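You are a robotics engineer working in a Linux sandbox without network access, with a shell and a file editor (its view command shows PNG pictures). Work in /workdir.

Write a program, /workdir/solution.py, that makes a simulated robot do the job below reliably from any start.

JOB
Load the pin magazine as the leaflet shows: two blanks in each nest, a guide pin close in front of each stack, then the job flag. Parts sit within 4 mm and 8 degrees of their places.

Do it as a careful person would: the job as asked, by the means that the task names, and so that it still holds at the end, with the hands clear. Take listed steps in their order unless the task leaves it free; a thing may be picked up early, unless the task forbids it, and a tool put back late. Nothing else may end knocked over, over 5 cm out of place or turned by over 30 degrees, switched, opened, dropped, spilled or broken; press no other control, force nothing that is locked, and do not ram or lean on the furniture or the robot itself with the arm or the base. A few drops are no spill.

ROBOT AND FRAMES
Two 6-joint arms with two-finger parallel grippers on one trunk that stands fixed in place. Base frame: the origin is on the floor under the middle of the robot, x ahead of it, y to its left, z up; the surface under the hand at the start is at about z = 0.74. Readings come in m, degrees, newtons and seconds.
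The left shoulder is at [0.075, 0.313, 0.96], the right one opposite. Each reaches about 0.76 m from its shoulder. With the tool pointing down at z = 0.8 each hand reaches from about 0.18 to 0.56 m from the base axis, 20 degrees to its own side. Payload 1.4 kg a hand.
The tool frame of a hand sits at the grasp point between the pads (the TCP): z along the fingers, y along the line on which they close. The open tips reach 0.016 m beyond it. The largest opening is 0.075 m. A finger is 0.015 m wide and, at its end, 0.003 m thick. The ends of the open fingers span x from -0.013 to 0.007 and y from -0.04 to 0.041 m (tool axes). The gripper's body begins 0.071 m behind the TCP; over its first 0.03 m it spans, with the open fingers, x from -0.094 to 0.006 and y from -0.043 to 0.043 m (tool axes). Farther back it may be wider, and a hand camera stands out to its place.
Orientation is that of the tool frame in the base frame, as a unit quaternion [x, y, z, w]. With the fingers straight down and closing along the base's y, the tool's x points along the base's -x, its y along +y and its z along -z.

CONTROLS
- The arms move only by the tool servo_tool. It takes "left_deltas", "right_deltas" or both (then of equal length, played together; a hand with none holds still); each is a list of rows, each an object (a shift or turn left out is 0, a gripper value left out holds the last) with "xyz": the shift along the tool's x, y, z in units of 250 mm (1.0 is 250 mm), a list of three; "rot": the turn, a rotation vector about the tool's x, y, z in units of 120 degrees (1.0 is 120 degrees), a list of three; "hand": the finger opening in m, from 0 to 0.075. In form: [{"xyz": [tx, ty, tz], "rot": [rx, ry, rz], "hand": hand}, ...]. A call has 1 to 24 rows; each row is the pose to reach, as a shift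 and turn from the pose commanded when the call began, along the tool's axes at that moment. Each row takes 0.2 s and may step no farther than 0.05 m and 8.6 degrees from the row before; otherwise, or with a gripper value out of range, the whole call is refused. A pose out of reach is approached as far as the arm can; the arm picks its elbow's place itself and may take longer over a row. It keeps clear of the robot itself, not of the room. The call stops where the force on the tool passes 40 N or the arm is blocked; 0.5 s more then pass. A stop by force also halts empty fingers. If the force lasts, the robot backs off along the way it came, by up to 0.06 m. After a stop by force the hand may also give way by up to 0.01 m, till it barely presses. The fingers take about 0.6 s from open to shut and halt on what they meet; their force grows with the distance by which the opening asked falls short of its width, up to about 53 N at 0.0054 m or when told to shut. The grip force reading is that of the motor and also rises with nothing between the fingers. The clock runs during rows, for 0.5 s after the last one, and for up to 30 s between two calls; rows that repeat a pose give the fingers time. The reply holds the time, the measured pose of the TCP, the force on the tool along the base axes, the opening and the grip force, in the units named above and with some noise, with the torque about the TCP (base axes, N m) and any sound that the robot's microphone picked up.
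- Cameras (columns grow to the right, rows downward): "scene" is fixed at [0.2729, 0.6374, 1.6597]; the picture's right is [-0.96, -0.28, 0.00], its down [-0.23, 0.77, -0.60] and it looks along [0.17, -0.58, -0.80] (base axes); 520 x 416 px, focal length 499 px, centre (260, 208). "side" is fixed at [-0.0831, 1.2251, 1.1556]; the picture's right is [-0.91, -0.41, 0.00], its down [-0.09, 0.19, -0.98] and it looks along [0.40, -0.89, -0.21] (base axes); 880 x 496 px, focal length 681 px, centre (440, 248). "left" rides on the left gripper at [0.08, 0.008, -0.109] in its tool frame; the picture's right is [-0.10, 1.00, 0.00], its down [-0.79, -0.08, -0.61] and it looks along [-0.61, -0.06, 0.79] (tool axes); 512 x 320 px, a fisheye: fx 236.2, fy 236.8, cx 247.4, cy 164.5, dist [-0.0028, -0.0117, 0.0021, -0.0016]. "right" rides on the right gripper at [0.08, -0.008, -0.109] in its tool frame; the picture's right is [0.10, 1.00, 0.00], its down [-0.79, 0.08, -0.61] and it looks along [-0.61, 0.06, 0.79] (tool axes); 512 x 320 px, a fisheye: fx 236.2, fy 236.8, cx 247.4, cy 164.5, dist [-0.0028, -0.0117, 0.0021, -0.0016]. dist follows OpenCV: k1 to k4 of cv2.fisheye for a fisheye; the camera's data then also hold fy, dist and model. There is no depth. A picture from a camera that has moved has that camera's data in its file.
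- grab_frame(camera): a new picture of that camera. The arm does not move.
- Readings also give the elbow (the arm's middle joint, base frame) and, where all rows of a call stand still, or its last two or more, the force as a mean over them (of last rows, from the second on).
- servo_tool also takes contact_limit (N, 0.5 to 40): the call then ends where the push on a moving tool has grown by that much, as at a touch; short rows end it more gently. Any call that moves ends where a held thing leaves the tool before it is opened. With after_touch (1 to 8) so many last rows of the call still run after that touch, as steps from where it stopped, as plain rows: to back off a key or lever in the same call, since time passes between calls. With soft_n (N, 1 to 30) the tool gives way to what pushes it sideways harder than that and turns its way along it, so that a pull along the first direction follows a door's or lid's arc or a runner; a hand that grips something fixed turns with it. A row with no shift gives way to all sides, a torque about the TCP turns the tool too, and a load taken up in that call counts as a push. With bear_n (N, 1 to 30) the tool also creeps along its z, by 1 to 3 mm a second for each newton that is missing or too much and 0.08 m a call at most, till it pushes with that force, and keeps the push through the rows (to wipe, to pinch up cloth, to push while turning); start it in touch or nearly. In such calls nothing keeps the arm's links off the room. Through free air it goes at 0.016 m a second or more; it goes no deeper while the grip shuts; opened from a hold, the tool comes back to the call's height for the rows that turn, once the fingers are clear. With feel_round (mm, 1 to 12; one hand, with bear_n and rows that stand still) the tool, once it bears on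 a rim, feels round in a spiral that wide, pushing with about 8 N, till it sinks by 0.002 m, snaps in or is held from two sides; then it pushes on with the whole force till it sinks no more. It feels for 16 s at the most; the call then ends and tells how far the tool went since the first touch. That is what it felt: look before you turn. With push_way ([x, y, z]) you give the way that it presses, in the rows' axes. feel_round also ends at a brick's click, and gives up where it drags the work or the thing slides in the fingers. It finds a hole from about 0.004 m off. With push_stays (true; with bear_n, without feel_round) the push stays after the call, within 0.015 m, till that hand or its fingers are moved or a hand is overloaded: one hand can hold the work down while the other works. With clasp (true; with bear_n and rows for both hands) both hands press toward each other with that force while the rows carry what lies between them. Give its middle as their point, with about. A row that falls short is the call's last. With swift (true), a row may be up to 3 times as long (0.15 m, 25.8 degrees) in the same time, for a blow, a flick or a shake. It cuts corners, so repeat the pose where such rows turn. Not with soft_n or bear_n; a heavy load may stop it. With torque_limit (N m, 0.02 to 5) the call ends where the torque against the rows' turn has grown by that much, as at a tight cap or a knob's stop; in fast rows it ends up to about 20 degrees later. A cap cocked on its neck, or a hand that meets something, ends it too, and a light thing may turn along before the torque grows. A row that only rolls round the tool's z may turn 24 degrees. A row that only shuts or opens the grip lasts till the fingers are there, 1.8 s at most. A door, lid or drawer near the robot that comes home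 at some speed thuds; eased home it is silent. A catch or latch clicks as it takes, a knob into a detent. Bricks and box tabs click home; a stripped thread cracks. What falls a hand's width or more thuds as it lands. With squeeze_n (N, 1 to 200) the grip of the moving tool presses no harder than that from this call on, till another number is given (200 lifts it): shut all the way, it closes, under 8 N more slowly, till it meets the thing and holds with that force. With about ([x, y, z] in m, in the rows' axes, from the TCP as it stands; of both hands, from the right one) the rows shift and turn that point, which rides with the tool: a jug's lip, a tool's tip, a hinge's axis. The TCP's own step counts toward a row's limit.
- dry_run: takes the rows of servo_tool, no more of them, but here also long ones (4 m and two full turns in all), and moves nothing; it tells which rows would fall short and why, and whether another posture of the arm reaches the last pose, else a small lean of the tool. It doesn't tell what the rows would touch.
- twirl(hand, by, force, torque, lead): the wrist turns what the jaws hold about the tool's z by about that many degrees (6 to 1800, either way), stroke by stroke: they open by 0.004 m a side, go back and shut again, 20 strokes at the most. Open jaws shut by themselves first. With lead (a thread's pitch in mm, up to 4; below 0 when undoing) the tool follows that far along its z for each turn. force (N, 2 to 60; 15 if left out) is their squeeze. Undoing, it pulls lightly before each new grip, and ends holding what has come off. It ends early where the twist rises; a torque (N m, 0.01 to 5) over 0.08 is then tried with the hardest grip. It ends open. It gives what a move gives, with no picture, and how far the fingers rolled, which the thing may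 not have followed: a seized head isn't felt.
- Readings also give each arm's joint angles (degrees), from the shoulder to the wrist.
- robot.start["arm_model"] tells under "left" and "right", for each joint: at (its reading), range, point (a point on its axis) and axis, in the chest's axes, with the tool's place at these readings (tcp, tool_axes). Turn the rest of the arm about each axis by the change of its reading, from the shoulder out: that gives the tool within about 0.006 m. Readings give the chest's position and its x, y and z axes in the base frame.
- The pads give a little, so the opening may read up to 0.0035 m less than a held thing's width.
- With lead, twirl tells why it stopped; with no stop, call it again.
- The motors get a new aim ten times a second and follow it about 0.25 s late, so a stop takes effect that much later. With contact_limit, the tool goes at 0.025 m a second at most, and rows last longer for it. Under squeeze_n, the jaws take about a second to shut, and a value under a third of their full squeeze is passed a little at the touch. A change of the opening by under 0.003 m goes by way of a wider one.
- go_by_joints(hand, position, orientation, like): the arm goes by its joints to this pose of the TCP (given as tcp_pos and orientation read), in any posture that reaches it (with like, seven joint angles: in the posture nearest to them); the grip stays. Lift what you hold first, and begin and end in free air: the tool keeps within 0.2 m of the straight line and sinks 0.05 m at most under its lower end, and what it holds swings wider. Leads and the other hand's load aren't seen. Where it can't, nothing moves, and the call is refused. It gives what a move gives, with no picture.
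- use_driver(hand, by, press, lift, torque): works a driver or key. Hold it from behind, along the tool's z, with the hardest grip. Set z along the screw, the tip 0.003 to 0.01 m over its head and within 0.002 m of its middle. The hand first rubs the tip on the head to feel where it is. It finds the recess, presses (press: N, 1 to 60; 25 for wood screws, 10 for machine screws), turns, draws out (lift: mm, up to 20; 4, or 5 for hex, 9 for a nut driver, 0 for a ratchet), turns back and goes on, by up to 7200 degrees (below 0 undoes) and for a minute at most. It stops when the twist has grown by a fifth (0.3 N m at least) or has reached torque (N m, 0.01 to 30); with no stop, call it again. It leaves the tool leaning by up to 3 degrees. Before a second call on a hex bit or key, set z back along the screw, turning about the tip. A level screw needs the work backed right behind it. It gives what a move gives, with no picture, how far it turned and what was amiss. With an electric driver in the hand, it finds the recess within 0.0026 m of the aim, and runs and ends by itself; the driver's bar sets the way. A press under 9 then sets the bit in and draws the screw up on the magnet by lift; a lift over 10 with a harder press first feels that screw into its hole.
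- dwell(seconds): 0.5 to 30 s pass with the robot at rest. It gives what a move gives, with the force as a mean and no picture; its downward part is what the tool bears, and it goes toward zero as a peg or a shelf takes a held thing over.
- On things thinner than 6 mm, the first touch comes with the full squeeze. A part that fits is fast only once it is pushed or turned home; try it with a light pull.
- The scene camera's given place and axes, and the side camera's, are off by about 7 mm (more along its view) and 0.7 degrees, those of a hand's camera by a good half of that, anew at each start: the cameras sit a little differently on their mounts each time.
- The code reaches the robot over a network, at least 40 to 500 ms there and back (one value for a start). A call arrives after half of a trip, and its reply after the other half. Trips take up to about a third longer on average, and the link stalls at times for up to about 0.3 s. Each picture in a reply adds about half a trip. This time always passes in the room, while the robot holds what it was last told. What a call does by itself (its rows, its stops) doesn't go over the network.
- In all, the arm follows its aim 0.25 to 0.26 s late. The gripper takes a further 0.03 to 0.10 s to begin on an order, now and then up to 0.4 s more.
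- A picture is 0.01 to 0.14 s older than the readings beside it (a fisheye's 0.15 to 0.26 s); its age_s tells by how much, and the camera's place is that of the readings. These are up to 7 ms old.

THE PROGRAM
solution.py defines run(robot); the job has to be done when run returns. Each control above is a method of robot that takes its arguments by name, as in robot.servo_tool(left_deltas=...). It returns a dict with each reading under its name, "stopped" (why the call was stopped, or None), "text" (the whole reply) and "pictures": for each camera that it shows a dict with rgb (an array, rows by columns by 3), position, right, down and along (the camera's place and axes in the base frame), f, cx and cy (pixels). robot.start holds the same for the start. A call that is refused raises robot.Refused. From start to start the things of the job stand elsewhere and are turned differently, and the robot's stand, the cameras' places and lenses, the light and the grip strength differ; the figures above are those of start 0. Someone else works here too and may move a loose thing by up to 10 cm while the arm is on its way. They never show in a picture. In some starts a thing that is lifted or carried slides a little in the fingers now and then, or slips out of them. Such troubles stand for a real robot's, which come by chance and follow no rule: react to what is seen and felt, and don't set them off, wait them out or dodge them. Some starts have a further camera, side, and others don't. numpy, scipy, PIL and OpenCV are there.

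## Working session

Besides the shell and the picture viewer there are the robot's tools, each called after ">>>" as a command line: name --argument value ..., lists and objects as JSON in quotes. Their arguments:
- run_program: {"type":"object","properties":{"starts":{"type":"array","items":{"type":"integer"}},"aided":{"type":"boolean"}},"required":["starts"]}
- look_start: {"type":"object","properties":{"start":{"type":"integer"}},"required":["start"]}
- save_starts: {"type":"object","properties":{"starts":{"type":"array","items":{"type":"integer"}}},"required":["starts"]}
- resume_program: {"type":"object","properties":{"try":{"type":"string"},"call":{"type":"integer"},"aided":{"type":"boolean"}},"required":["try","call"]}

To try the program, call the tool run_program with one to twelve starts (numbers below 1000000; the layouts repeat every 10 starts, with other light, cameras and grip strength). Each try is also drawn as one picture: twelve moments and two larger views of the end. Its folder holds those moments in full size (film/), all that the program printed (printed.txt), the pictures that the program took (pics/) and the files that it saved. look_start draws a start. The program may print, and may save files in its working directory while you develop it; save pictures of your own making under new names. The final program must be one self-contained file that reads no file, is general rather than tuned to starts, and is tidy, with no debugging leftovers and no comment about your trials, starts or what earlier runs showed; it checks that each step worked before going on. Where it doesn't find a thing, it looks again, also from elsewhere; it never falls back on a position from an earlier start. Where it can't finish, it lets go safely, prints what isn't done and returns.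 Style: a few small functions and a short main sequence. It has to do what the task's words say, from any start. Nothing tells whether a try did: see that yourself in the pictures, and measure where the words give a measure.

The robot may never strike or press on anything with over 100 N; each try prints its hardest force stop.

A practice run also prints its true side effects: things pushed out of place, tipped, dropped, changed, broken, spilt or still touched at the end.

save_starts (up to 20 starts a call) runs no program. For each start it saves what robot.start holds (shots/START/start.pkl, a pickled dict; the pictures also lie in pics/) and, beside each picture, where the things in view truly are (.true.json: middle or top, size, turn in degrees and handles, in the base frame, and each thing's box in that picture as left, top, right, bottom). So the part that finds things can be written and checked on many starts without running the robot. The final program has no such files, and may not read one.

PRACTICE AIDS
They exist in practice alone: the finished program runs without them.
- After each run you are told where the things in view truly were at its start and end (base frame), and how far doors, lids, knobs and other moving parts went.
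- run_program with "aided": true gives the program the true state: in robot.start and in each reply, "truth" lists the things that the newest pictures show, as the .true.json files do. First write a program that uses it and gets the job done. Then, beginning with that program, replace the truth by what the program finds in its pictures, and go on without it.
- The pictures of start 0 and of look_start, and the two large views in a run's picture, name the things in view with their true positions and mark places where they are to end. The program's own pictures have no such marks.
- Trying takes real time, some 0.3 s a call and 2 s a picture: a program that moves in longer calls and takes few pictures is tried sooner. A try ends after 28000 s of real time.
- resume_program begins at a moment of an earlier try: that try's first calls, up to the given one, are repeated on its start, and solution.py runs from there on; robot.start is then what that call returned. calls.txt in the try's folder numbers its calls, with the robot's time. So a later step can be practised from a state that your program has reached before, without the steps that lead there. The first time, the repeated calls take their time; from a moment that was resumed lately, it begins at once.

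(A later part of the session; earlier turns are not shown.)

```bash
cd /workdir && ls && cat src/1_geometry.py
```

```text
L1.py
build.py
dbg.py
dev.py
fits.pkl
fits2.pkl
kin.py
lib0.py
lib1.py
mont.py
mont2.py
pics
runs
sheet.py
shots
solution.py
src
start0
t1.py
t10.py
t11.py
t2.py
t3.py
t4.py
t5.py
t6.py
t7.py
t8.py
t9.py
ts.py
v
vis0.py
vis1.py
z.py
"""Load the pin magazine: eight blanks, four guide pins and the job flag, in the leaflet's order.

The arms read their own poses only roughly, so one Kalman filter estimates the errors of arms and
cameras together with the places of all things, from their outlines in the pictures. Grips are
chosen by search: reach is short, and the hand has little room between the pins.
"""
from collections import namedtuple
from itertools import product

import cv2
import numpy as np
from numpy.linalg import inv, norm
from scipy.spatial.transform import Rotation

MM = 0.001
DEG = np.pi / 180
TABLE = 0.74
X, Y, UP = np.eye(3)


class Setback(Exception):
    """A step did not work out; the message tells what was seen or felt."""


# ---------------------------------------------------------------- poses

def frame(shift=(0, 0, 0), turn=(0, 0, 0)):
    """Poses (4 x 4) from shifts and rotation vectors."""
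    shift, turn = np.broadcast_arrays(np.asarray(shift, float), np.asarray(turn, float))
    pose = np.zeros(shift.shape[:-1] + (4, 4))
    turns = Rotation.from_rotvec(turn.reshape(-1, 3).copy()).as_matrix()
    pose[..., :3, :3] = turns.reshape(shift.shape + (3,))
    pose[..., :3, 3] = shift
    pose[..., 3, 3] = 1
    return pose


def turn_of(pose):
    turns = Rotation.from_matrix(pose[..., :3, :3].reshape(-1, 3, 3)).as_rotvec()
    return turns.reshape(pose.shape[:-2] + (3,))


def place_of(pose):
    return pose[..., :3, 3]


def twist_of(pose):
    return np.concatenate([place_of(pose), turn_of(pose)], -1)


def apply(pose, points):
    return points @ np.swapaxes(pose[..., :3, :3], -1, -2) + pose[..., None, :3, 3]


def shifted(pose, shift):
    return frame(shift) @ pose


def unit(v):
    return v / (norm(v, axis=-1, keepdims=True) + 1e-12)


def level(v):
    return v * np.array([1, 1, 0])


def heading(angle):
    return np.stack([np.cos(angle), np.sin(angle), 0 * angle], -1)


def bearing(v):
    return np.arctan2(v[..., 1], v[..., 0])


def wrapped(angle):
    return (angle + np.pi) % (2 * np.pi) - np.pi


def spread(shift_mm, turn_deg):
    """Six standard deviations of a pose, in m and rad."""
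    return np.r_[np.ones(3) * shift_mm * MM, np.ones(3) * turn_deg * DEG]


def hand_turn(spin, pitch):
    """The tool tipped by pitch from straight down toward the bearing spin; the jaws close level."""
    spin, pitch = np.broadcast_arrays(spin, pitch)
    return frame(turn=spin[..., None] * UP) @ frame(turn=(np.pi - pitch[..., None]) * Y)


# ---------------------------------------------------------------- shapes

# An upright box or cylinder; foot is the middle of its underside.
Solid = namedtuple("Solid", "foot half height is_round chamfer")
# Tip heights are where the fingertips may be above the foot when the thing is gripped.
Shape = namedtuple("Shape", "name solids holes tip_heights")


def box(foot, length, width, height):
    return Solid(np.array(foot) * MM, np.array([length, width]) * MM / 2, height * MM, False, 0)


def rod(foot, diameter, height, chamfer=0):
    return Solid(np.array(foot) * MM, np.full(2, diameter * MM / 2), height * MM, True, chamfer * MM)


# The magazine's own axes, in mm: x along its row of nests, y toward its fixed pins.
NESTS = (-129, -43, 43, 129)
PLATE, HOLE_FLOOR, BLANK_HEIGHT = 22, 6, 32
BACK_ROW, INNER_ROW, OUTER_ROW, FLAG_ROW = 36.8, -5.3, -21.2, -35
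HOLE_RADIUS = 6.65 * MM
RACK_PINS, RACK_FLAG = ((-45, -25), (0, -25), (45, -25), (-45, 25)), (45, 25)

MAGAZINE = Shape(
    "magazine",
    [box((0, 0, 0), 356, 110, PLATE)]
    + [rod((x + side, BACK_ROW, HOLE_FLOOR), 12, 92, 2.5) for x in NESTS for side in (-17, 17)],
    np.array([(x, y, PLATE) for x in NESTS for y in (INNER_ROW, OUTER_ROW)] + [(0, FLAG_ROW, PLATE)]) * MM,
    ())
RACK = Shape("rack", [box((0, 0, 0), 134, 94, 26)], (), ())
LARGE = Shape("large blank", [rod((0, 0, 0), 50, BLANK_HEIGHT)], (), (10 * MM, 17 * MM))
SMALL = Shape("small blank", [rod((0, 0, 0), 36, BLANK_HEIGHT)], (), (10 * MM, 17 * MM))
PIN = Shape("guide pin", [rod((0, 0, 0), 12, 92, 2.5)], (), (70 * MM, 75 * MM))
FLAG = Shape("job flag", [rod((0, 0, 0), 12, 34, 2.5), box((0, 0, 34), 30, 12, 36)], (), (45 * MM, 52 * MM))
BEAM = box((70, 0, 810), 230, 860, 72)

# A finger in the tool's axes: at each z its thickness and the x of its slanted edge.
FINGER_Z = np.array([-55, -36, -24, -18, -10, -5, 4, 16]) * MM
FINGER_THICKNESS = np.array([23.8, 17.5, 12.3, 9.7, 7.5, 6.1, 4.75, 2.6]) * MM
FINGER_SLANT = np.array([-94, -50, -33.2, -29.5, -24.6, -21.3, -15.4, -4]) * MM
TIP = np.array([6.5, 0, 16]) * MM
PAD = np.array([0, 0, 6]) * MM
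WIDEST = 75 * MM


def lattice(xs, ys, zs):
    return np.array(list(product(xs, ys, zs)))


def finger_points(opening, side):
    rows = []
    for z in np.r_[16:-20:-4, -20:-56:-7] * MM:
        xs = np.linspace(np.interp(z, FINGER_Z, FINGER_SLANT), TIP[0], 4)
        ys = opening / 2 + np.linspace(0, np.interp(z, FINGER_Z, FINGER_THICKNESS), 2 + (z < -0.02))
        rows.append(lattice(xs, side * ys, [z]))
    return np.vstack(rows)


def palm_points(opening):
    half = max(opening / 2 + 26 * MM, 50 * MM)
    return lattice(np.array([-96, -40, -15, 9]) * MM, np.linspace(-half, half, 11), [-0.055, -0.07, -0.085])


def hand_points(opening):
    """Points on fingers, palm, wrist and camera; the camera's lie a little outside it."""
    edge = np.array([-13, 0, 13]) * MM
    camera = apply(frame((0.087, 0, -0.118), -37 * DEG * Y), lattice(edge, 1.7 * edge, edge))
    stalk = lattice(np.arange(-0.01, 0.08, 0.01), edge, [-0.112])
    wrist = lattice([-0.01], 2 * edge, np.arange(-0.2, -0.09, 0.015))
    return np.vstack([finger_points(opening, 1), finger_points(opening, -1), palm_points(opening),
                      camera, stalk, wrist])


def shape_points(shape):
    rows = []
    for solid in shape.solids:
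        ring = heading(np.arange(0, 360, 22.5) * DEG)
        if not solid.is_round:
            ring /= abs(ring).max(1, keepdims=True)
        rows += [solid.foot + ring * np.r_[solid.half, 0] + z * UP for z in np.linspace(0, solid.height, 4)]
    return np.vstack(rows)


def solid_distance(solid, points):
    """How far points lie outside a solid; below zero inside it."""
    p = points - solid.foot
    if solid.is_round:
        side = np.hypot(p[..., 0], p[..., 1]) - solid.half[0]
    else:
        over = abs(p[..., :2]) - solid.half
        side = norm(np.maximum(over, 0), axis=-1) + np.minimum(over.max(-1), 0)
    end = abs(p[..., 2] - solid.height / 2) - solid.height / 2
    return np.hypot(np.maximum(side, 0), np.maximum(end, 0)) + np.minimum(np.maximum(side, end), 0)


def solid_hides(solid, eye, points):
    """Whether the solid, a little widened, lies between the eye and each point."""
    start, ray, half = eye - solid.foot, points - eye + 1e-9, solid.half + 1.5 * MM
    slabs = np.sort([(np.r_[-half, -MM] - start) / ray, (np.r_[half, solid.height - MM] - start) / ray], 0)
    enter, leave = slabs[0].max(1), slabs[1].min(1)
    if solid.is_round:
        square, along = (ray[:, :2] ** 2).sum(1), ray[:, :2] @ start[:2]
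        root = np.sqrt(np.maximum(along ** 2 - square * (start[:2] @ start[:2] - half[0] ** 2), 0))
        enter, leave = np.maximum(enter, (-along - root) / square), np.minimum(leave, (root - along) / square)
    return (enter < leave) & (enter < 1) & (leave > 0)


# ---------------------------------------------------------------- outlines
# An outline has one row for each edge point: place, tangent, outward direction and polarity
# (1: brighter outside, -1: darker outside, 0: any change of colour).

def edge_rows(points, tangent, outward, polarity):
    return np.column_stack([*np.broadcast_arrays(points, tangent, outward), np.full(len(points), polarity)])


def line_edge(a, b, outward, step, polarity=0):
    count = max(2, int(norm(b - a) / step))
    return edge_rows(a + np.outer(np.arange(count) + 0.5, b - a) / count, unit(b - a), outward, polarity)


def arc_edge(centre, radius, middle, half_angle, step, polarity=0):
    count = max(3, int(2 * half_angle * radius / step))
    out = heading(middle + half_angle * ((2 * np.arange(count) + 1) / count - 1))
    return edge_rows(centre + radius * out, np.cross(UP, out), out, polarity)


def rod_outline(solid, eye, step):
    radius, chamfer, to_eye = solid.half[0], solid.chamfer, eye - solid.foot
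    near, away = bearing(to_eye), norm(to_eye[:2])
    facing = np.arccos(min(radius / away, 0.99))
    rows = []
    for out in heading(near + np.array([-facing, facing])):
        foot = solid.foot + radius * out
        rows.append(line_edge(foot + chamfer * UP, foot + (solid.height - chamfer) * UP, out, step))
    for z, sign in ((0, -1), (solid.height, 1)):
        end, beyond = solid.foot + z * UP, sign * (to_eye[2] - z)
        if chamfer:
            steep = abs(beyond) > away
            rows.append(arc_edge(end - steep * sign * chamfer * UP, radius - (not steep) * chamfer,
                                 near + np.pi * (beyond > 0), 45 * DEG, step))
        else:
            rows.append(arc_edge(end, radius, near, np.pi if beyond > 0 else facing, step))
    return np.vstack(rows)


def box_outline(solid, eye, step, dark):
    corners = solid.foot + np.array([(-1, -1, 0), (1, -1, 0), (1, 1, 0), (-1, 1, 0)]) * np.r_[solid.half, 0]
    faces, top = np.array([-Y, X, Y, -X]), solid.height * UP
    seen = ((eye - corners) * faces).sum(1) > 0
    from_above = eye[2] > solid.foot[2] + solid.height
    rows = []
    for i, (a, b) in enumerate(zip(corners, np.roll(corners, -1, 0))):
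        if seen[i]:
            rows += [line_edge(a, b, faces[i], step, dark), line_edge(a + top, b + top, faces[i], 2 * step, -dark)]
        elif from_above:
            rows.append(line_edge(a + top, b + top, faces[i], step, dark))
        if seen[i] != seen[i - 1]:
            rows.append(line_edge(a, a + top, faces[i] + faces[i - 1], step, dark))
    return np.vstack(rows)


def holes_outline(holes, step):
    rows = np.vstack([arc_edge(hole, HOLE_RADIUS, 0, np.pi, step, 1) for hole in holes])
    to_neighbour = np.sort(norm(rows[:, None, :3] - holes, axis=2), 1)[:, 1]
    return rows[to_neighbour > HOLE_RADIUS + 4.5 * MM]


def fingers_outline(opening):
    rows = []
    for side in (1, -1):
        inner = np.column_stack([FINGER_SLANT, np.full(len(FINGER_Z), side * opening / 2), FINGER_Z])
        outer = inner * [0, 1, 1] + TIP[0] * X + np.outer(side * FINGER_THICKNESS, Y)
        inner = np.vstack([inner[2:], TIP + side * opening / 2 * Y])
        for chain, out in ((outer[1:], side * Y), (inner, -side * Y)):
            rows += [line_edge(a, b, out, 2 * MM, 1) for a, b in zip(chain, chain[1:])]
    return np.vstack(rows)
```

```bash
cd /workdir && cat src/2_vision.py
```

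```text
# ---------------------------------------------------------------- estimation

class Belief:
    """Mean and covariance of everything that is uncertain, in slots of six numbers."""

    def __init__(self):
        self.mean, self.cov = np.zeros(0), np.zeros((0, 0))
        self.random = np.random.default_rng(0)
        self.jitter = self.add(np.zeros(6))

    def add(self, sigma):
        slot = np.arange(6) + len(self.mean)
        self.mean, self.cov = np.pad(self.mean, (0, 6)), np.pad(self.cov, (0, 6))
        self.widen(slot, sigma)
        return slot

    def widen(self, slot, sigma):
        self.cov[slot, slot] += np.square(sigma)

    def forget(self, slot, sigma, keep=0.0):
        self.mean[slot] *= keep
        self.cov[slot] *= keep
        self.cov[:, slot] *= keep
        self.widen(slot, sigma * np.sqrt(1 - keep ** 2))

    def error(self, slot):
        return frame(*self.mean[slot].reshape(2, 3))

    def slope(self, pose_now, slots):
        """How the pose that pose_now() gives moves, in its own axes, with each number."""
        back, poses = inv(pose_now()), []
        for i in slots:
            self.mean[i] += 1e-5
            poses.append(pose_now())
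            self.mean[i] -= 1e-5
        slope = np.zeros((6, len(self.mean)))
        slope[:, slots] = twist_of(back @ np.array(poses)).T / 1e-5
        return slope


class Body:
    """A thing that rides on a parent: the table (None), another thing or an arm."""

    def __init__(self, belief, shape, parent, home, sigma):
        self.belief, self.shape, self.slot = belief, shape, belief.add(sigma)
        self.parent, self.home = parent, home

    def put(self, parent, home, sigma):
        self.parent, self.home = parent, home
        self.belief.forget(self.slot, sigma)

    def hand_to(self, parent, sigma):
        self.put(parent, inv(parent.pose) @ self.pose, sigma)

    @property
    def local(self):
        return self.home @ self.belief.error(self.slot)

    @property
    def pose(self):
        return self.parent.pose @ self.local if self.parent else self.local

    @property
    def slots(self):
        return np.r_[self.slot, self.parent.slots] if self.parent else self.slot


def camera_pose(picture):
    axes = np.column_stack([picture["right"], picture["down"], picture["along"]])
    return frame(picture["position"], turn_of(axes))


class View:
    """A picture with the camera (a Body) that took it."""

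    def __init__(self, picture, camera, opening=None):
        self.camera, self.opening = camera, opening
        self.focal = np.array([picture["f"], picture.get("fy", picture["f"])])
        self.centre = np.array([picture["cx"], picture["cy"]])
        self.fisheye = np.r_[picture["dist"][::-1], 1] if picture.get("model") == "fisheye" else None
        self.image = cv2.GaussianBlur(np.float32(picture["rgb"]), (0, 0), 0.7)
        self.blurs = {}
        rows, columns = np.indices(self.image.shape[:2])
        blind = np.pad(np.zeros_like(rows[4:-4, 4:-4], bool), 4, constant_values=True)
        if self.fisheye is not None:
            blind |= np.hypot(columns - self.centre[0], rows - self.centre[1]) > 1.04 * self.focal[0]
        self.in_frame = np.float32(~blind)
        self.beside_hand = self.in_frame if opening is None else self.in_frame * ~self.hand_mask()

    def hand_mask(self):
        mask = np.zeros(self.image.shape[:2], np.uint8)
        for points in (finger_points(self.opening, 1), finger_points(self.opening, -1), palm_points(self.opening)):
            for piece in (points[points[:, 2] > -0.021], points[points[:, 2] < -0.019]):
                if len(piece):
                    pixels = self.project(apply(inv(self.camera.local), piece))
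                    cv2.fillConvexPoly(mask, cv2.convexHull(np.int32(pixels)), 1)
        return cv2.dilate(mask, np.ones((7, 7))) > 0

    def project(self, points):
        """Pixels of points that are given in the camera's axes."""
        if self.fisheye is None:
            return points[..., :2] / np.maximum(points[..., 2:], MM) * self.focal + self.centre
        angle = np.arctan2(norm(points[..., :2], axis=-1, keepdims=True), points[..., 2:])
        return unit(points[..., :2]) * angle * np.polyval(self.fisheye, angle ** 2) * self.focal + self.centre

    def pixels(self, points):
        return self.project(apply(inv(self.camera.pose), points))

    def blurred(self, sigma):
        if sigma not in self.blurs:
            self.blurs[sigma] = cv2.GaussianBlur(self.image, (0, 0), sigma)
        return self.blurs[sigma]


def sample(image, pixels, how=cv2.INTER_LINEAR):
    grid = np.float32(pixels.reshape(-1, *pixels.shape[-2:]))
    found = cv2.remap(image, grid, None, how, borderMode=cv2.BORDER_REPLICATE)
    return found.reshape(pixels.shape[:-1] + image.shape[2:])


def contrast(outside, inside, polarity):
    change = outside - inside
    light, hue = change.mean(-1), 1.5 * (change[..., 0] - change[..., 2])
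    return np.where(polarity == 0, np.hypot(light, hue), polarity * light)


def edge_geometry(view, pose, outline):
    """Pixels and outward normals of an outline, and how far each moves outward with the pose."""
    points = outline[:, :3]
    pixels = view.project(apply(pose, points))
    flow = np.stack([view.project(apply(pose, points + 1e-5 * axis)) - pixels for axis in np.eye(3)], -1) / 1e-5
    tangent, outward = (np.einsum("nij,nj->ni", flow, outline[:, i:i + 3]) for i in (3, 6))
    normals = unit(tangent[:, ::-1] * [-1, 1])
    normals *= np.where((normals * outward).sum(1) < 0, -1, 1)[:, None]
    along = np.einsum("ni,nij->nj", normals, flow)
    return pixels, normals, np.column_stack([along, np.cross(points, along)])


def nearest_edges(view, pixels, normals, polarity, reach):
    """Distance to the likeliest edge along each normal, and its strength from 0 to 1."""
    steps = np.arange(-reach - 1, reach + 1.1, 0.5)
    colours = sample(view.image, pixels[:, None] + normals[:, None] * steps[:, None], cv2.INTER_CUBIC)
    slope = contrast(colours[:, 2:], colours[:, :-2], polarity[:, None]) / (colours.mean((1, 2))[:, None] + 20)
    before, here, after, steps = slope[:, :-2], slope[:, 1:-1], slope[:, 2:], steps[2:-2]
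    peaks = np.where((here >= before) & (here > after) & (here > 0.02), here, 0)
    best = np.arange(len(pixels)), (np.sqrt(peaks) * np.exp(-(steps / reach) ** 2)).argmax(1)
    between = 0.25 * (before - after)[best] / np.minimum((before - 2 * here + after)[best], -1e-6)
    strength = np.clip((peaks[best] - 0.02) / 0.04, 0, 1)
    return np.where(strength > 0, steps[best[1]] + between, 0), strength


def rough_match(view, pose, outline, cov, random):
    """The small move of the pose, drawn from cov, that best lays the outline on the picture."""
    outline = outline[::1 + len(outline) // 120]
    _, normals, slope = edge_geometry(view, pose, outline)
    doubt = np.sqrt(np.einsum("ni,ij,nj->n", slope, cov, slope).mean())
    root, middle, scatter = np.linalg.cholesky(cov), np.zeros(6), 2.5 * np.eye(6)
    for turn, gap in enumerate(np.geomspace(np.clip(doubt / 2, 1.5, 6), 1.5, 9 if doubt > 4 else 4)):
        draws = random.multivariate_normal(middle, scatter, 300 if turn or doubt < 4 else 2500)
        moves = draws @ root.T
        pixels = view.project(apply(pose @ frame(moves[:, :3], moves[:, 3:]), outline[:, :3]))
        outside, inside = (sample(view.blurred(round(gap) / 2), pixels + way * gap * normals) for way in (1, -1))
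        edge = np.tanh(5 * contrast(outside, inside, outline[:, 9]) / ((outside + inside).mean(-1) + 40))
        score = (edge * sample(view.in_frame, pixels)).sum(1) - 0.3 * (draws ** 2).sum(1)
        best = draws[np.argsort(-score)[:25]]
        middle, scatter = best.mean(0), 1.3 * np.cov(best.T) + 1e-3 * np.eye(6)
    return root @ middle


def match(view, body, outline_now, least):
    """Correct the belief by laying an outline on a picture, if at least that share of it fits."""
    belief = body.belief

    def seen_pose():
        return inv(view.camera.pose) @ body.pose @ belief.error(belief.jitter)

    outline = outline_now()
    if len(outline) < 10:
        return 0.0
    belief.forget(belief.jitter, spread(norm(place_of(seen_pose())) + 0.05, 0.05))
    prior, slots = belief.mean.copy(), np.r_[view.camera.slots, body.slots, belief.jitter]
    slope = belief.slope(seen_pose, slots)
    cov = slope @ belief.cov @ slope.T
    move = rough_match(view, seen_pose(), outline, cov, belief.random)
    belief.mean += belief.cov @ slope.T @ np.linalg.solve(cov, move)
    for reach in (5, 4, 3, 2.5, 2, 2):
        if reach in (5, 3):
            outline, slope = outline_now(), belief.slope(seen_pose, slots)
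            cross = belief.cov @ slope.T
            cov = np.pad(slope @ cross, (0, 1)) + np.diag([0] * 6 + [0.2 ** 2])  # the last: blur's bias
        if len(outline) < 10:
            belief.mean = prior
            return 0.0
        pixels, normals, rows = edge_geometry(view, seen_pose(), outline)
        gaps, strength = nearest_edges(view, pixels, normals, outline[:, 9], reach)
        wanted, misses = gaps + rows @ slope @ (belief.mean - prior), gaps
        rows = np.column_stack([rows, np.ones(len(rows))])
        for _ in range(3):
            weighted = rows.T * strength / (1 + (misses / (0.35 * reach)) ** 2) ** 2
            gain = np.linalg.solve(np.eye(7) + weighted @ rows @ cov, weighted)
            misses = wanted - rows @ cov @ gain @ wanted
        belief.mean = prior + cross @ (gain @ wanted)[:6]
    share = np.mean((strength > 0.25) & (abs(misses) < 1))
    surprise = np.sqrt((gain @ wanted) @ cov @ (gain @ wanted))
    DBG.match(view, body, pixels, normals, gaps, strength, misses, share, surprise, least)  #D
    if share < least or surprise > 7:
        belief.mean = prior
        return 0.0
    belief.cov -= cross @ (gain @ rows)[:6, :6] @ cross.T
    belief.cov = (belief.cov + belief.cov.T) / 2
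    return share


# ---------------------------------------------------------------- finding things on the table

CELL = 3 * MM
PLAN = np.stack(np.meshgrid(np.arange(0.2, 0.95, CELL), np.arange(-0.75, 0.75, CELL), TABLE, indexing="ij"),
                -1)[:, :, 0]


def ramp(value, start, end):
    return np.clip((value - start) / (end - start), 0, 1)


def colour_maps(view):
    """How much each pixel looks like each material, judged against the table's colour."""
    pixels = view.pixels(PLAN[25:170:4, 80:-80:4])
    colours = sample(view.image, pixels)[sample(view.beside_hand, pixels) > 0.5]
    brown = colours[colours[:, 0] > 1.12 * colours[:, 2]]
    table = np.median(brown, 0) if len(brown) else view.image.mean((0, 1))
    red, green, blue = np.moveaxis(np.log((view.image + 8) / (table + 8)), 2, 0)
    cool = blue - red
    grey = ramp(cool, 0.08, 0.2) * ramp(cool, 0.8, 0.65)
    return {"metal": np.maximum(grey * ramp(red, -0.6, -0.35), ramp(blue, 0.35, 0.5) * ramp(red, 0, 0.1)),
            "black": np.maximum(grey * ramp(red, -0.1, -0.35), ramp(red, -0.7, -1) * ramp(cool, 0.8, 0.65)),
            "blue": ramp(cool, 0.6, 0.8),
            "yellow": ramp(green - blue, 0.2, 0.45),
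            "table": ramp(abs(cool), 0.2, 0.08) * ramp(red, -0.9, -0.6)}


def stencil(solid, yaw, margin):
    """The solid's footprint, grown by margin, on cells of the plan."""
    steps = np.arange(-1, 2)[::2] * int((norm(solid.half) + 0.03) / CELL)
    steps = np.arange(steps[0], steps[1] + 1) * CELL
    points = apply(frame(turn=-yaw * UP), lattice(steps, steps, [0.5]))
    inside = solid_distance(solid._replace(height=1.0), points) < margin
    return np.float32(inside.reshape(len(steps), -1))


def candidates(view, shape, material, count):
    """Poses on the table, best first, where the picture may show the shape with table around it."""
    solid, maps = shape.solids[0], colour_maps(view)
    floors = [view.pixels(PLAN + z * UP) for z in (0.15 * solid.height, solid.height)]
    low, top = (sample(maps[material] * view.beside_hand, pixels) for pixels in floors)
    free = np.maximum(*(sample(maps["table"] * view.beside_hand, pixels) for pixels in floors))
    yaws = [0] if solid.is_round else np.arange(0, 180, 3) * DEG
    scores = []
    for yaw in yaws:
        inside, ring = stencil(solid, yaw, 0), stencil(solid, yaw, 12 * MM) - stencil(solid, yaw, 3 * MM)
        scores.append(cv2.filter2D(0.35 * low + 0.65 * top, -1, inside / inside.sum())
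                      * cv2.filter2D(free, -1, ring / ring.sum()))
    score, yaw, found = np.max(scores, 0), np.take(yaws, np.argmax(scores, 0)), []
    while len(found) < count and score.max() > 0.3:
        best = np.unravel_index(score.argmax(), score.shape)
        found.append((score[best], frame(PLAN[best], yaw[best] * UP)))
        score[norm(PLAN - PLAN[best], axis=2) < 2 * solid.half.min()] = 0
    return found


class Scene:
    """The things on the table, and what the cameras tell about them."""

    def __init__(self, robot):
        self.robot, self.belief = robot, Belief()
        self.cameras = {name: Body(self.belief, None, None, camera_pose(picture), spread((5, 5, 9), 0.6))
                        for name, picture in sorted(robot.start["pictures"].items()) if name in ("scene", "side")}
        self.bodies, self.magazine, self.rack = [], None, None

    def add(self, shape, parent, home, sigma):
        self.bodies.append(Body(self.belief, shape, parent, home, sigma))
        return self.bodies[-1]

    def fixed_view(self, name):
        return View(self.robot.grab_frame(camera=name)["pictures"][name], self.cameras[name])

    def outline(self, view, body):
        """The edges of a body that the view should show."""
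        pose, eye = body.pose, place_of(view.camera.pose)
        own_eye = apply(inv(pose), eye[None])[0]
        step = np.clip(3 * norm(own_eye) / view.focal[0], 1.5 * MM, 5 * MM)
        pieces = [(solid, rod_outline(solid, own_eye, step) if solid.is_round
                   else box_outline(solid, own_eye, 1.5 * step, int(body.shape is MAGAZINE)))
                  for solid in body.shape.solids]
        if len(body.shape.holes):
            pieces.append((body.shape.solids[0], holes_outline(body.shape.holes, step)))
        rows = np.vstack([piece for _, piece in pieces])
        owners = np.concatenate([np.full(len(piece), id(solid)) for solid, piece in pieces])
        points = apply(pose, rows[:, :3])
        pixels = view.pixels(points)
        seen = sample(view.beside_hand, pixels) > 0.5
        if view.opening is not None:
            in_tool = apply(inv(view.camera.parent.pose), points)
            between = (abs(in_tool[:, 1]) < view.opening / 2 + 3 * MM) & (norm(in_tool, axis=1) < 0.045)
            seen |= between & (sample(view.in_frame, pixels) > 0.5)
        for other in self.bodies:
            local = apply(inv(other.pose), np.vstack([eye, points]))
            for solid in other.shape.solids:
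                seen &= ~solid_hides(solid, local[0], local[1:]) | ((owners == id(solid)) & (other is body))
        return rows[seen]

    def sight(self, view, body, least=0.55):
        """Find a body near where it is believed to be; gives the share of its outline found, or 0."""
        return match(view, body, lambda: self.outline(view, body), least)

    def trial(self, view, shape, pose, sigma, least):
        """How well a new thing would fit the view there; the belief stays as it is."""
        before = self.belief.mean.copy(), self.belief.cov.copy()
        share = self.sight(view, self.add(shape, None, pose, sigma), least)
        self.bodies.pop()
        self.belief.mean, self.belief.cov = before
        return share

    def adopt(self, view, guesses, sigma, least):
        """Add the best fitting of some (shape, pose) guesses to the scene, if any fits."""
        shares = [self.trial(view, shape, pose, sigma, least) for shape, pose in guesses]
        if not any(shares):
            return None
        shape, pose = guesses[np.argmax(shares)]
        body = self.add(shape, None, pose, sigma)
        self.sight(view, body, least)
        return body

    def find_magazine(self, view):
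        guesses = [(MAGAZINE, pose @ frame(turn=half * np.pi * UP))
                   for _, pose in candidates(view, MAGAZINE, "black", 2) for half in (0, 1)]
        self.magazine = self.adopt(view, guesses, spread((12, 12, 0), (0, 0, 2)), 0.45)

    def find_rack(self, view):
        yellow = cv2.GaussianBlur(colour_maps(view)["yellow"], (0, 0), 2)
        head = (np.r_[RACK_FLAG, 58] + lattice((-10, 0, 10), [0], (-10, 0, 15))) * MM
        guesses = []
        for _, pose in candidates(view, RACK, "blue", 2):
            ways = [pose, pose @ frame(turn=np.pi * UP)]
            flags = [sample(yellow, view.pixels(apply(way, head))).mean() for way in ways]
            if max(flags) > 0.1:
                guesses.append((RACK, ways[np.argmax(flags)]))
        self.rack = self.adopt(view, guesses, spread((12, 12, 0), (0, 0, 4)), 0.5)
        if self.rack:
            for shape, (x, y) in [(PIN, place) for place in RACK_PINS] + [(FLAG, RACK_FLAG)]:
                self.add(shape, self.rack, frame(np.array([x, y, HOLE_FLOOR]) * MM),
                         spread((0.4, 0.4, 0), (0.4, 0.4, 3 * (shape is FLAG))))

    def find_blanks(self, view):
        found = [(score, shape, pose) for shape in (LARGE, SMALL) for score, pose in candidates(view, shape, "metal", 12)]
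        for score, shape, pose in sorted(found, key=lambda item: -item[0]):
            DBG.cand(score, shape, pose)  #D
            vacant = self.distance(place_of(pose) + 0.01 * UP) > 15 * MM
            if vacant and sum(body.shape is shape for body in self.bodies) < 4:
                self.adopt(view, [(shape, pose)], spread((8, 8, 0), 0), 0.55)

    def survey(self, view):
        """Add what the view shows of the things not yet found; tells whether all are known."""
        if not self.magazine:
            self.find_magazine(view)
        if not self.rack:
            self.find_rack(view)
        self.find_blanks(view)
        return len(self.bodies) == 15

    def distance(self, points, skip=()):
        """From each point to the nearest thing or the robot's beam."""
        nearest = solid_distance(BEAM, points)
        for body in self.bodies:
            if body not in skip:
                back = inv(body.pose)
                local = points @ back[:3, :3].T + place_of(back)
                for solid in body.shape.solids:
                    nearest = np.minimum(nearest, solid_distance(solid, local))
        return nearest

    def clearance(self, poses, points, skip=()):
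        """For each pose, the room between points that ride on it and the things or the table."""
        cloud = apply(poses, points)
        room = np.minimum(cloud[..., 2] - TABLE, 0.025)
        low = (cloud[..., 2] < TABLE + 0.125) | (cloud[..., 0] < 0.21)
        room[low] = np.minimum(room[low], self.distance(cloud[low], skip))
        return room.min(-1)
```

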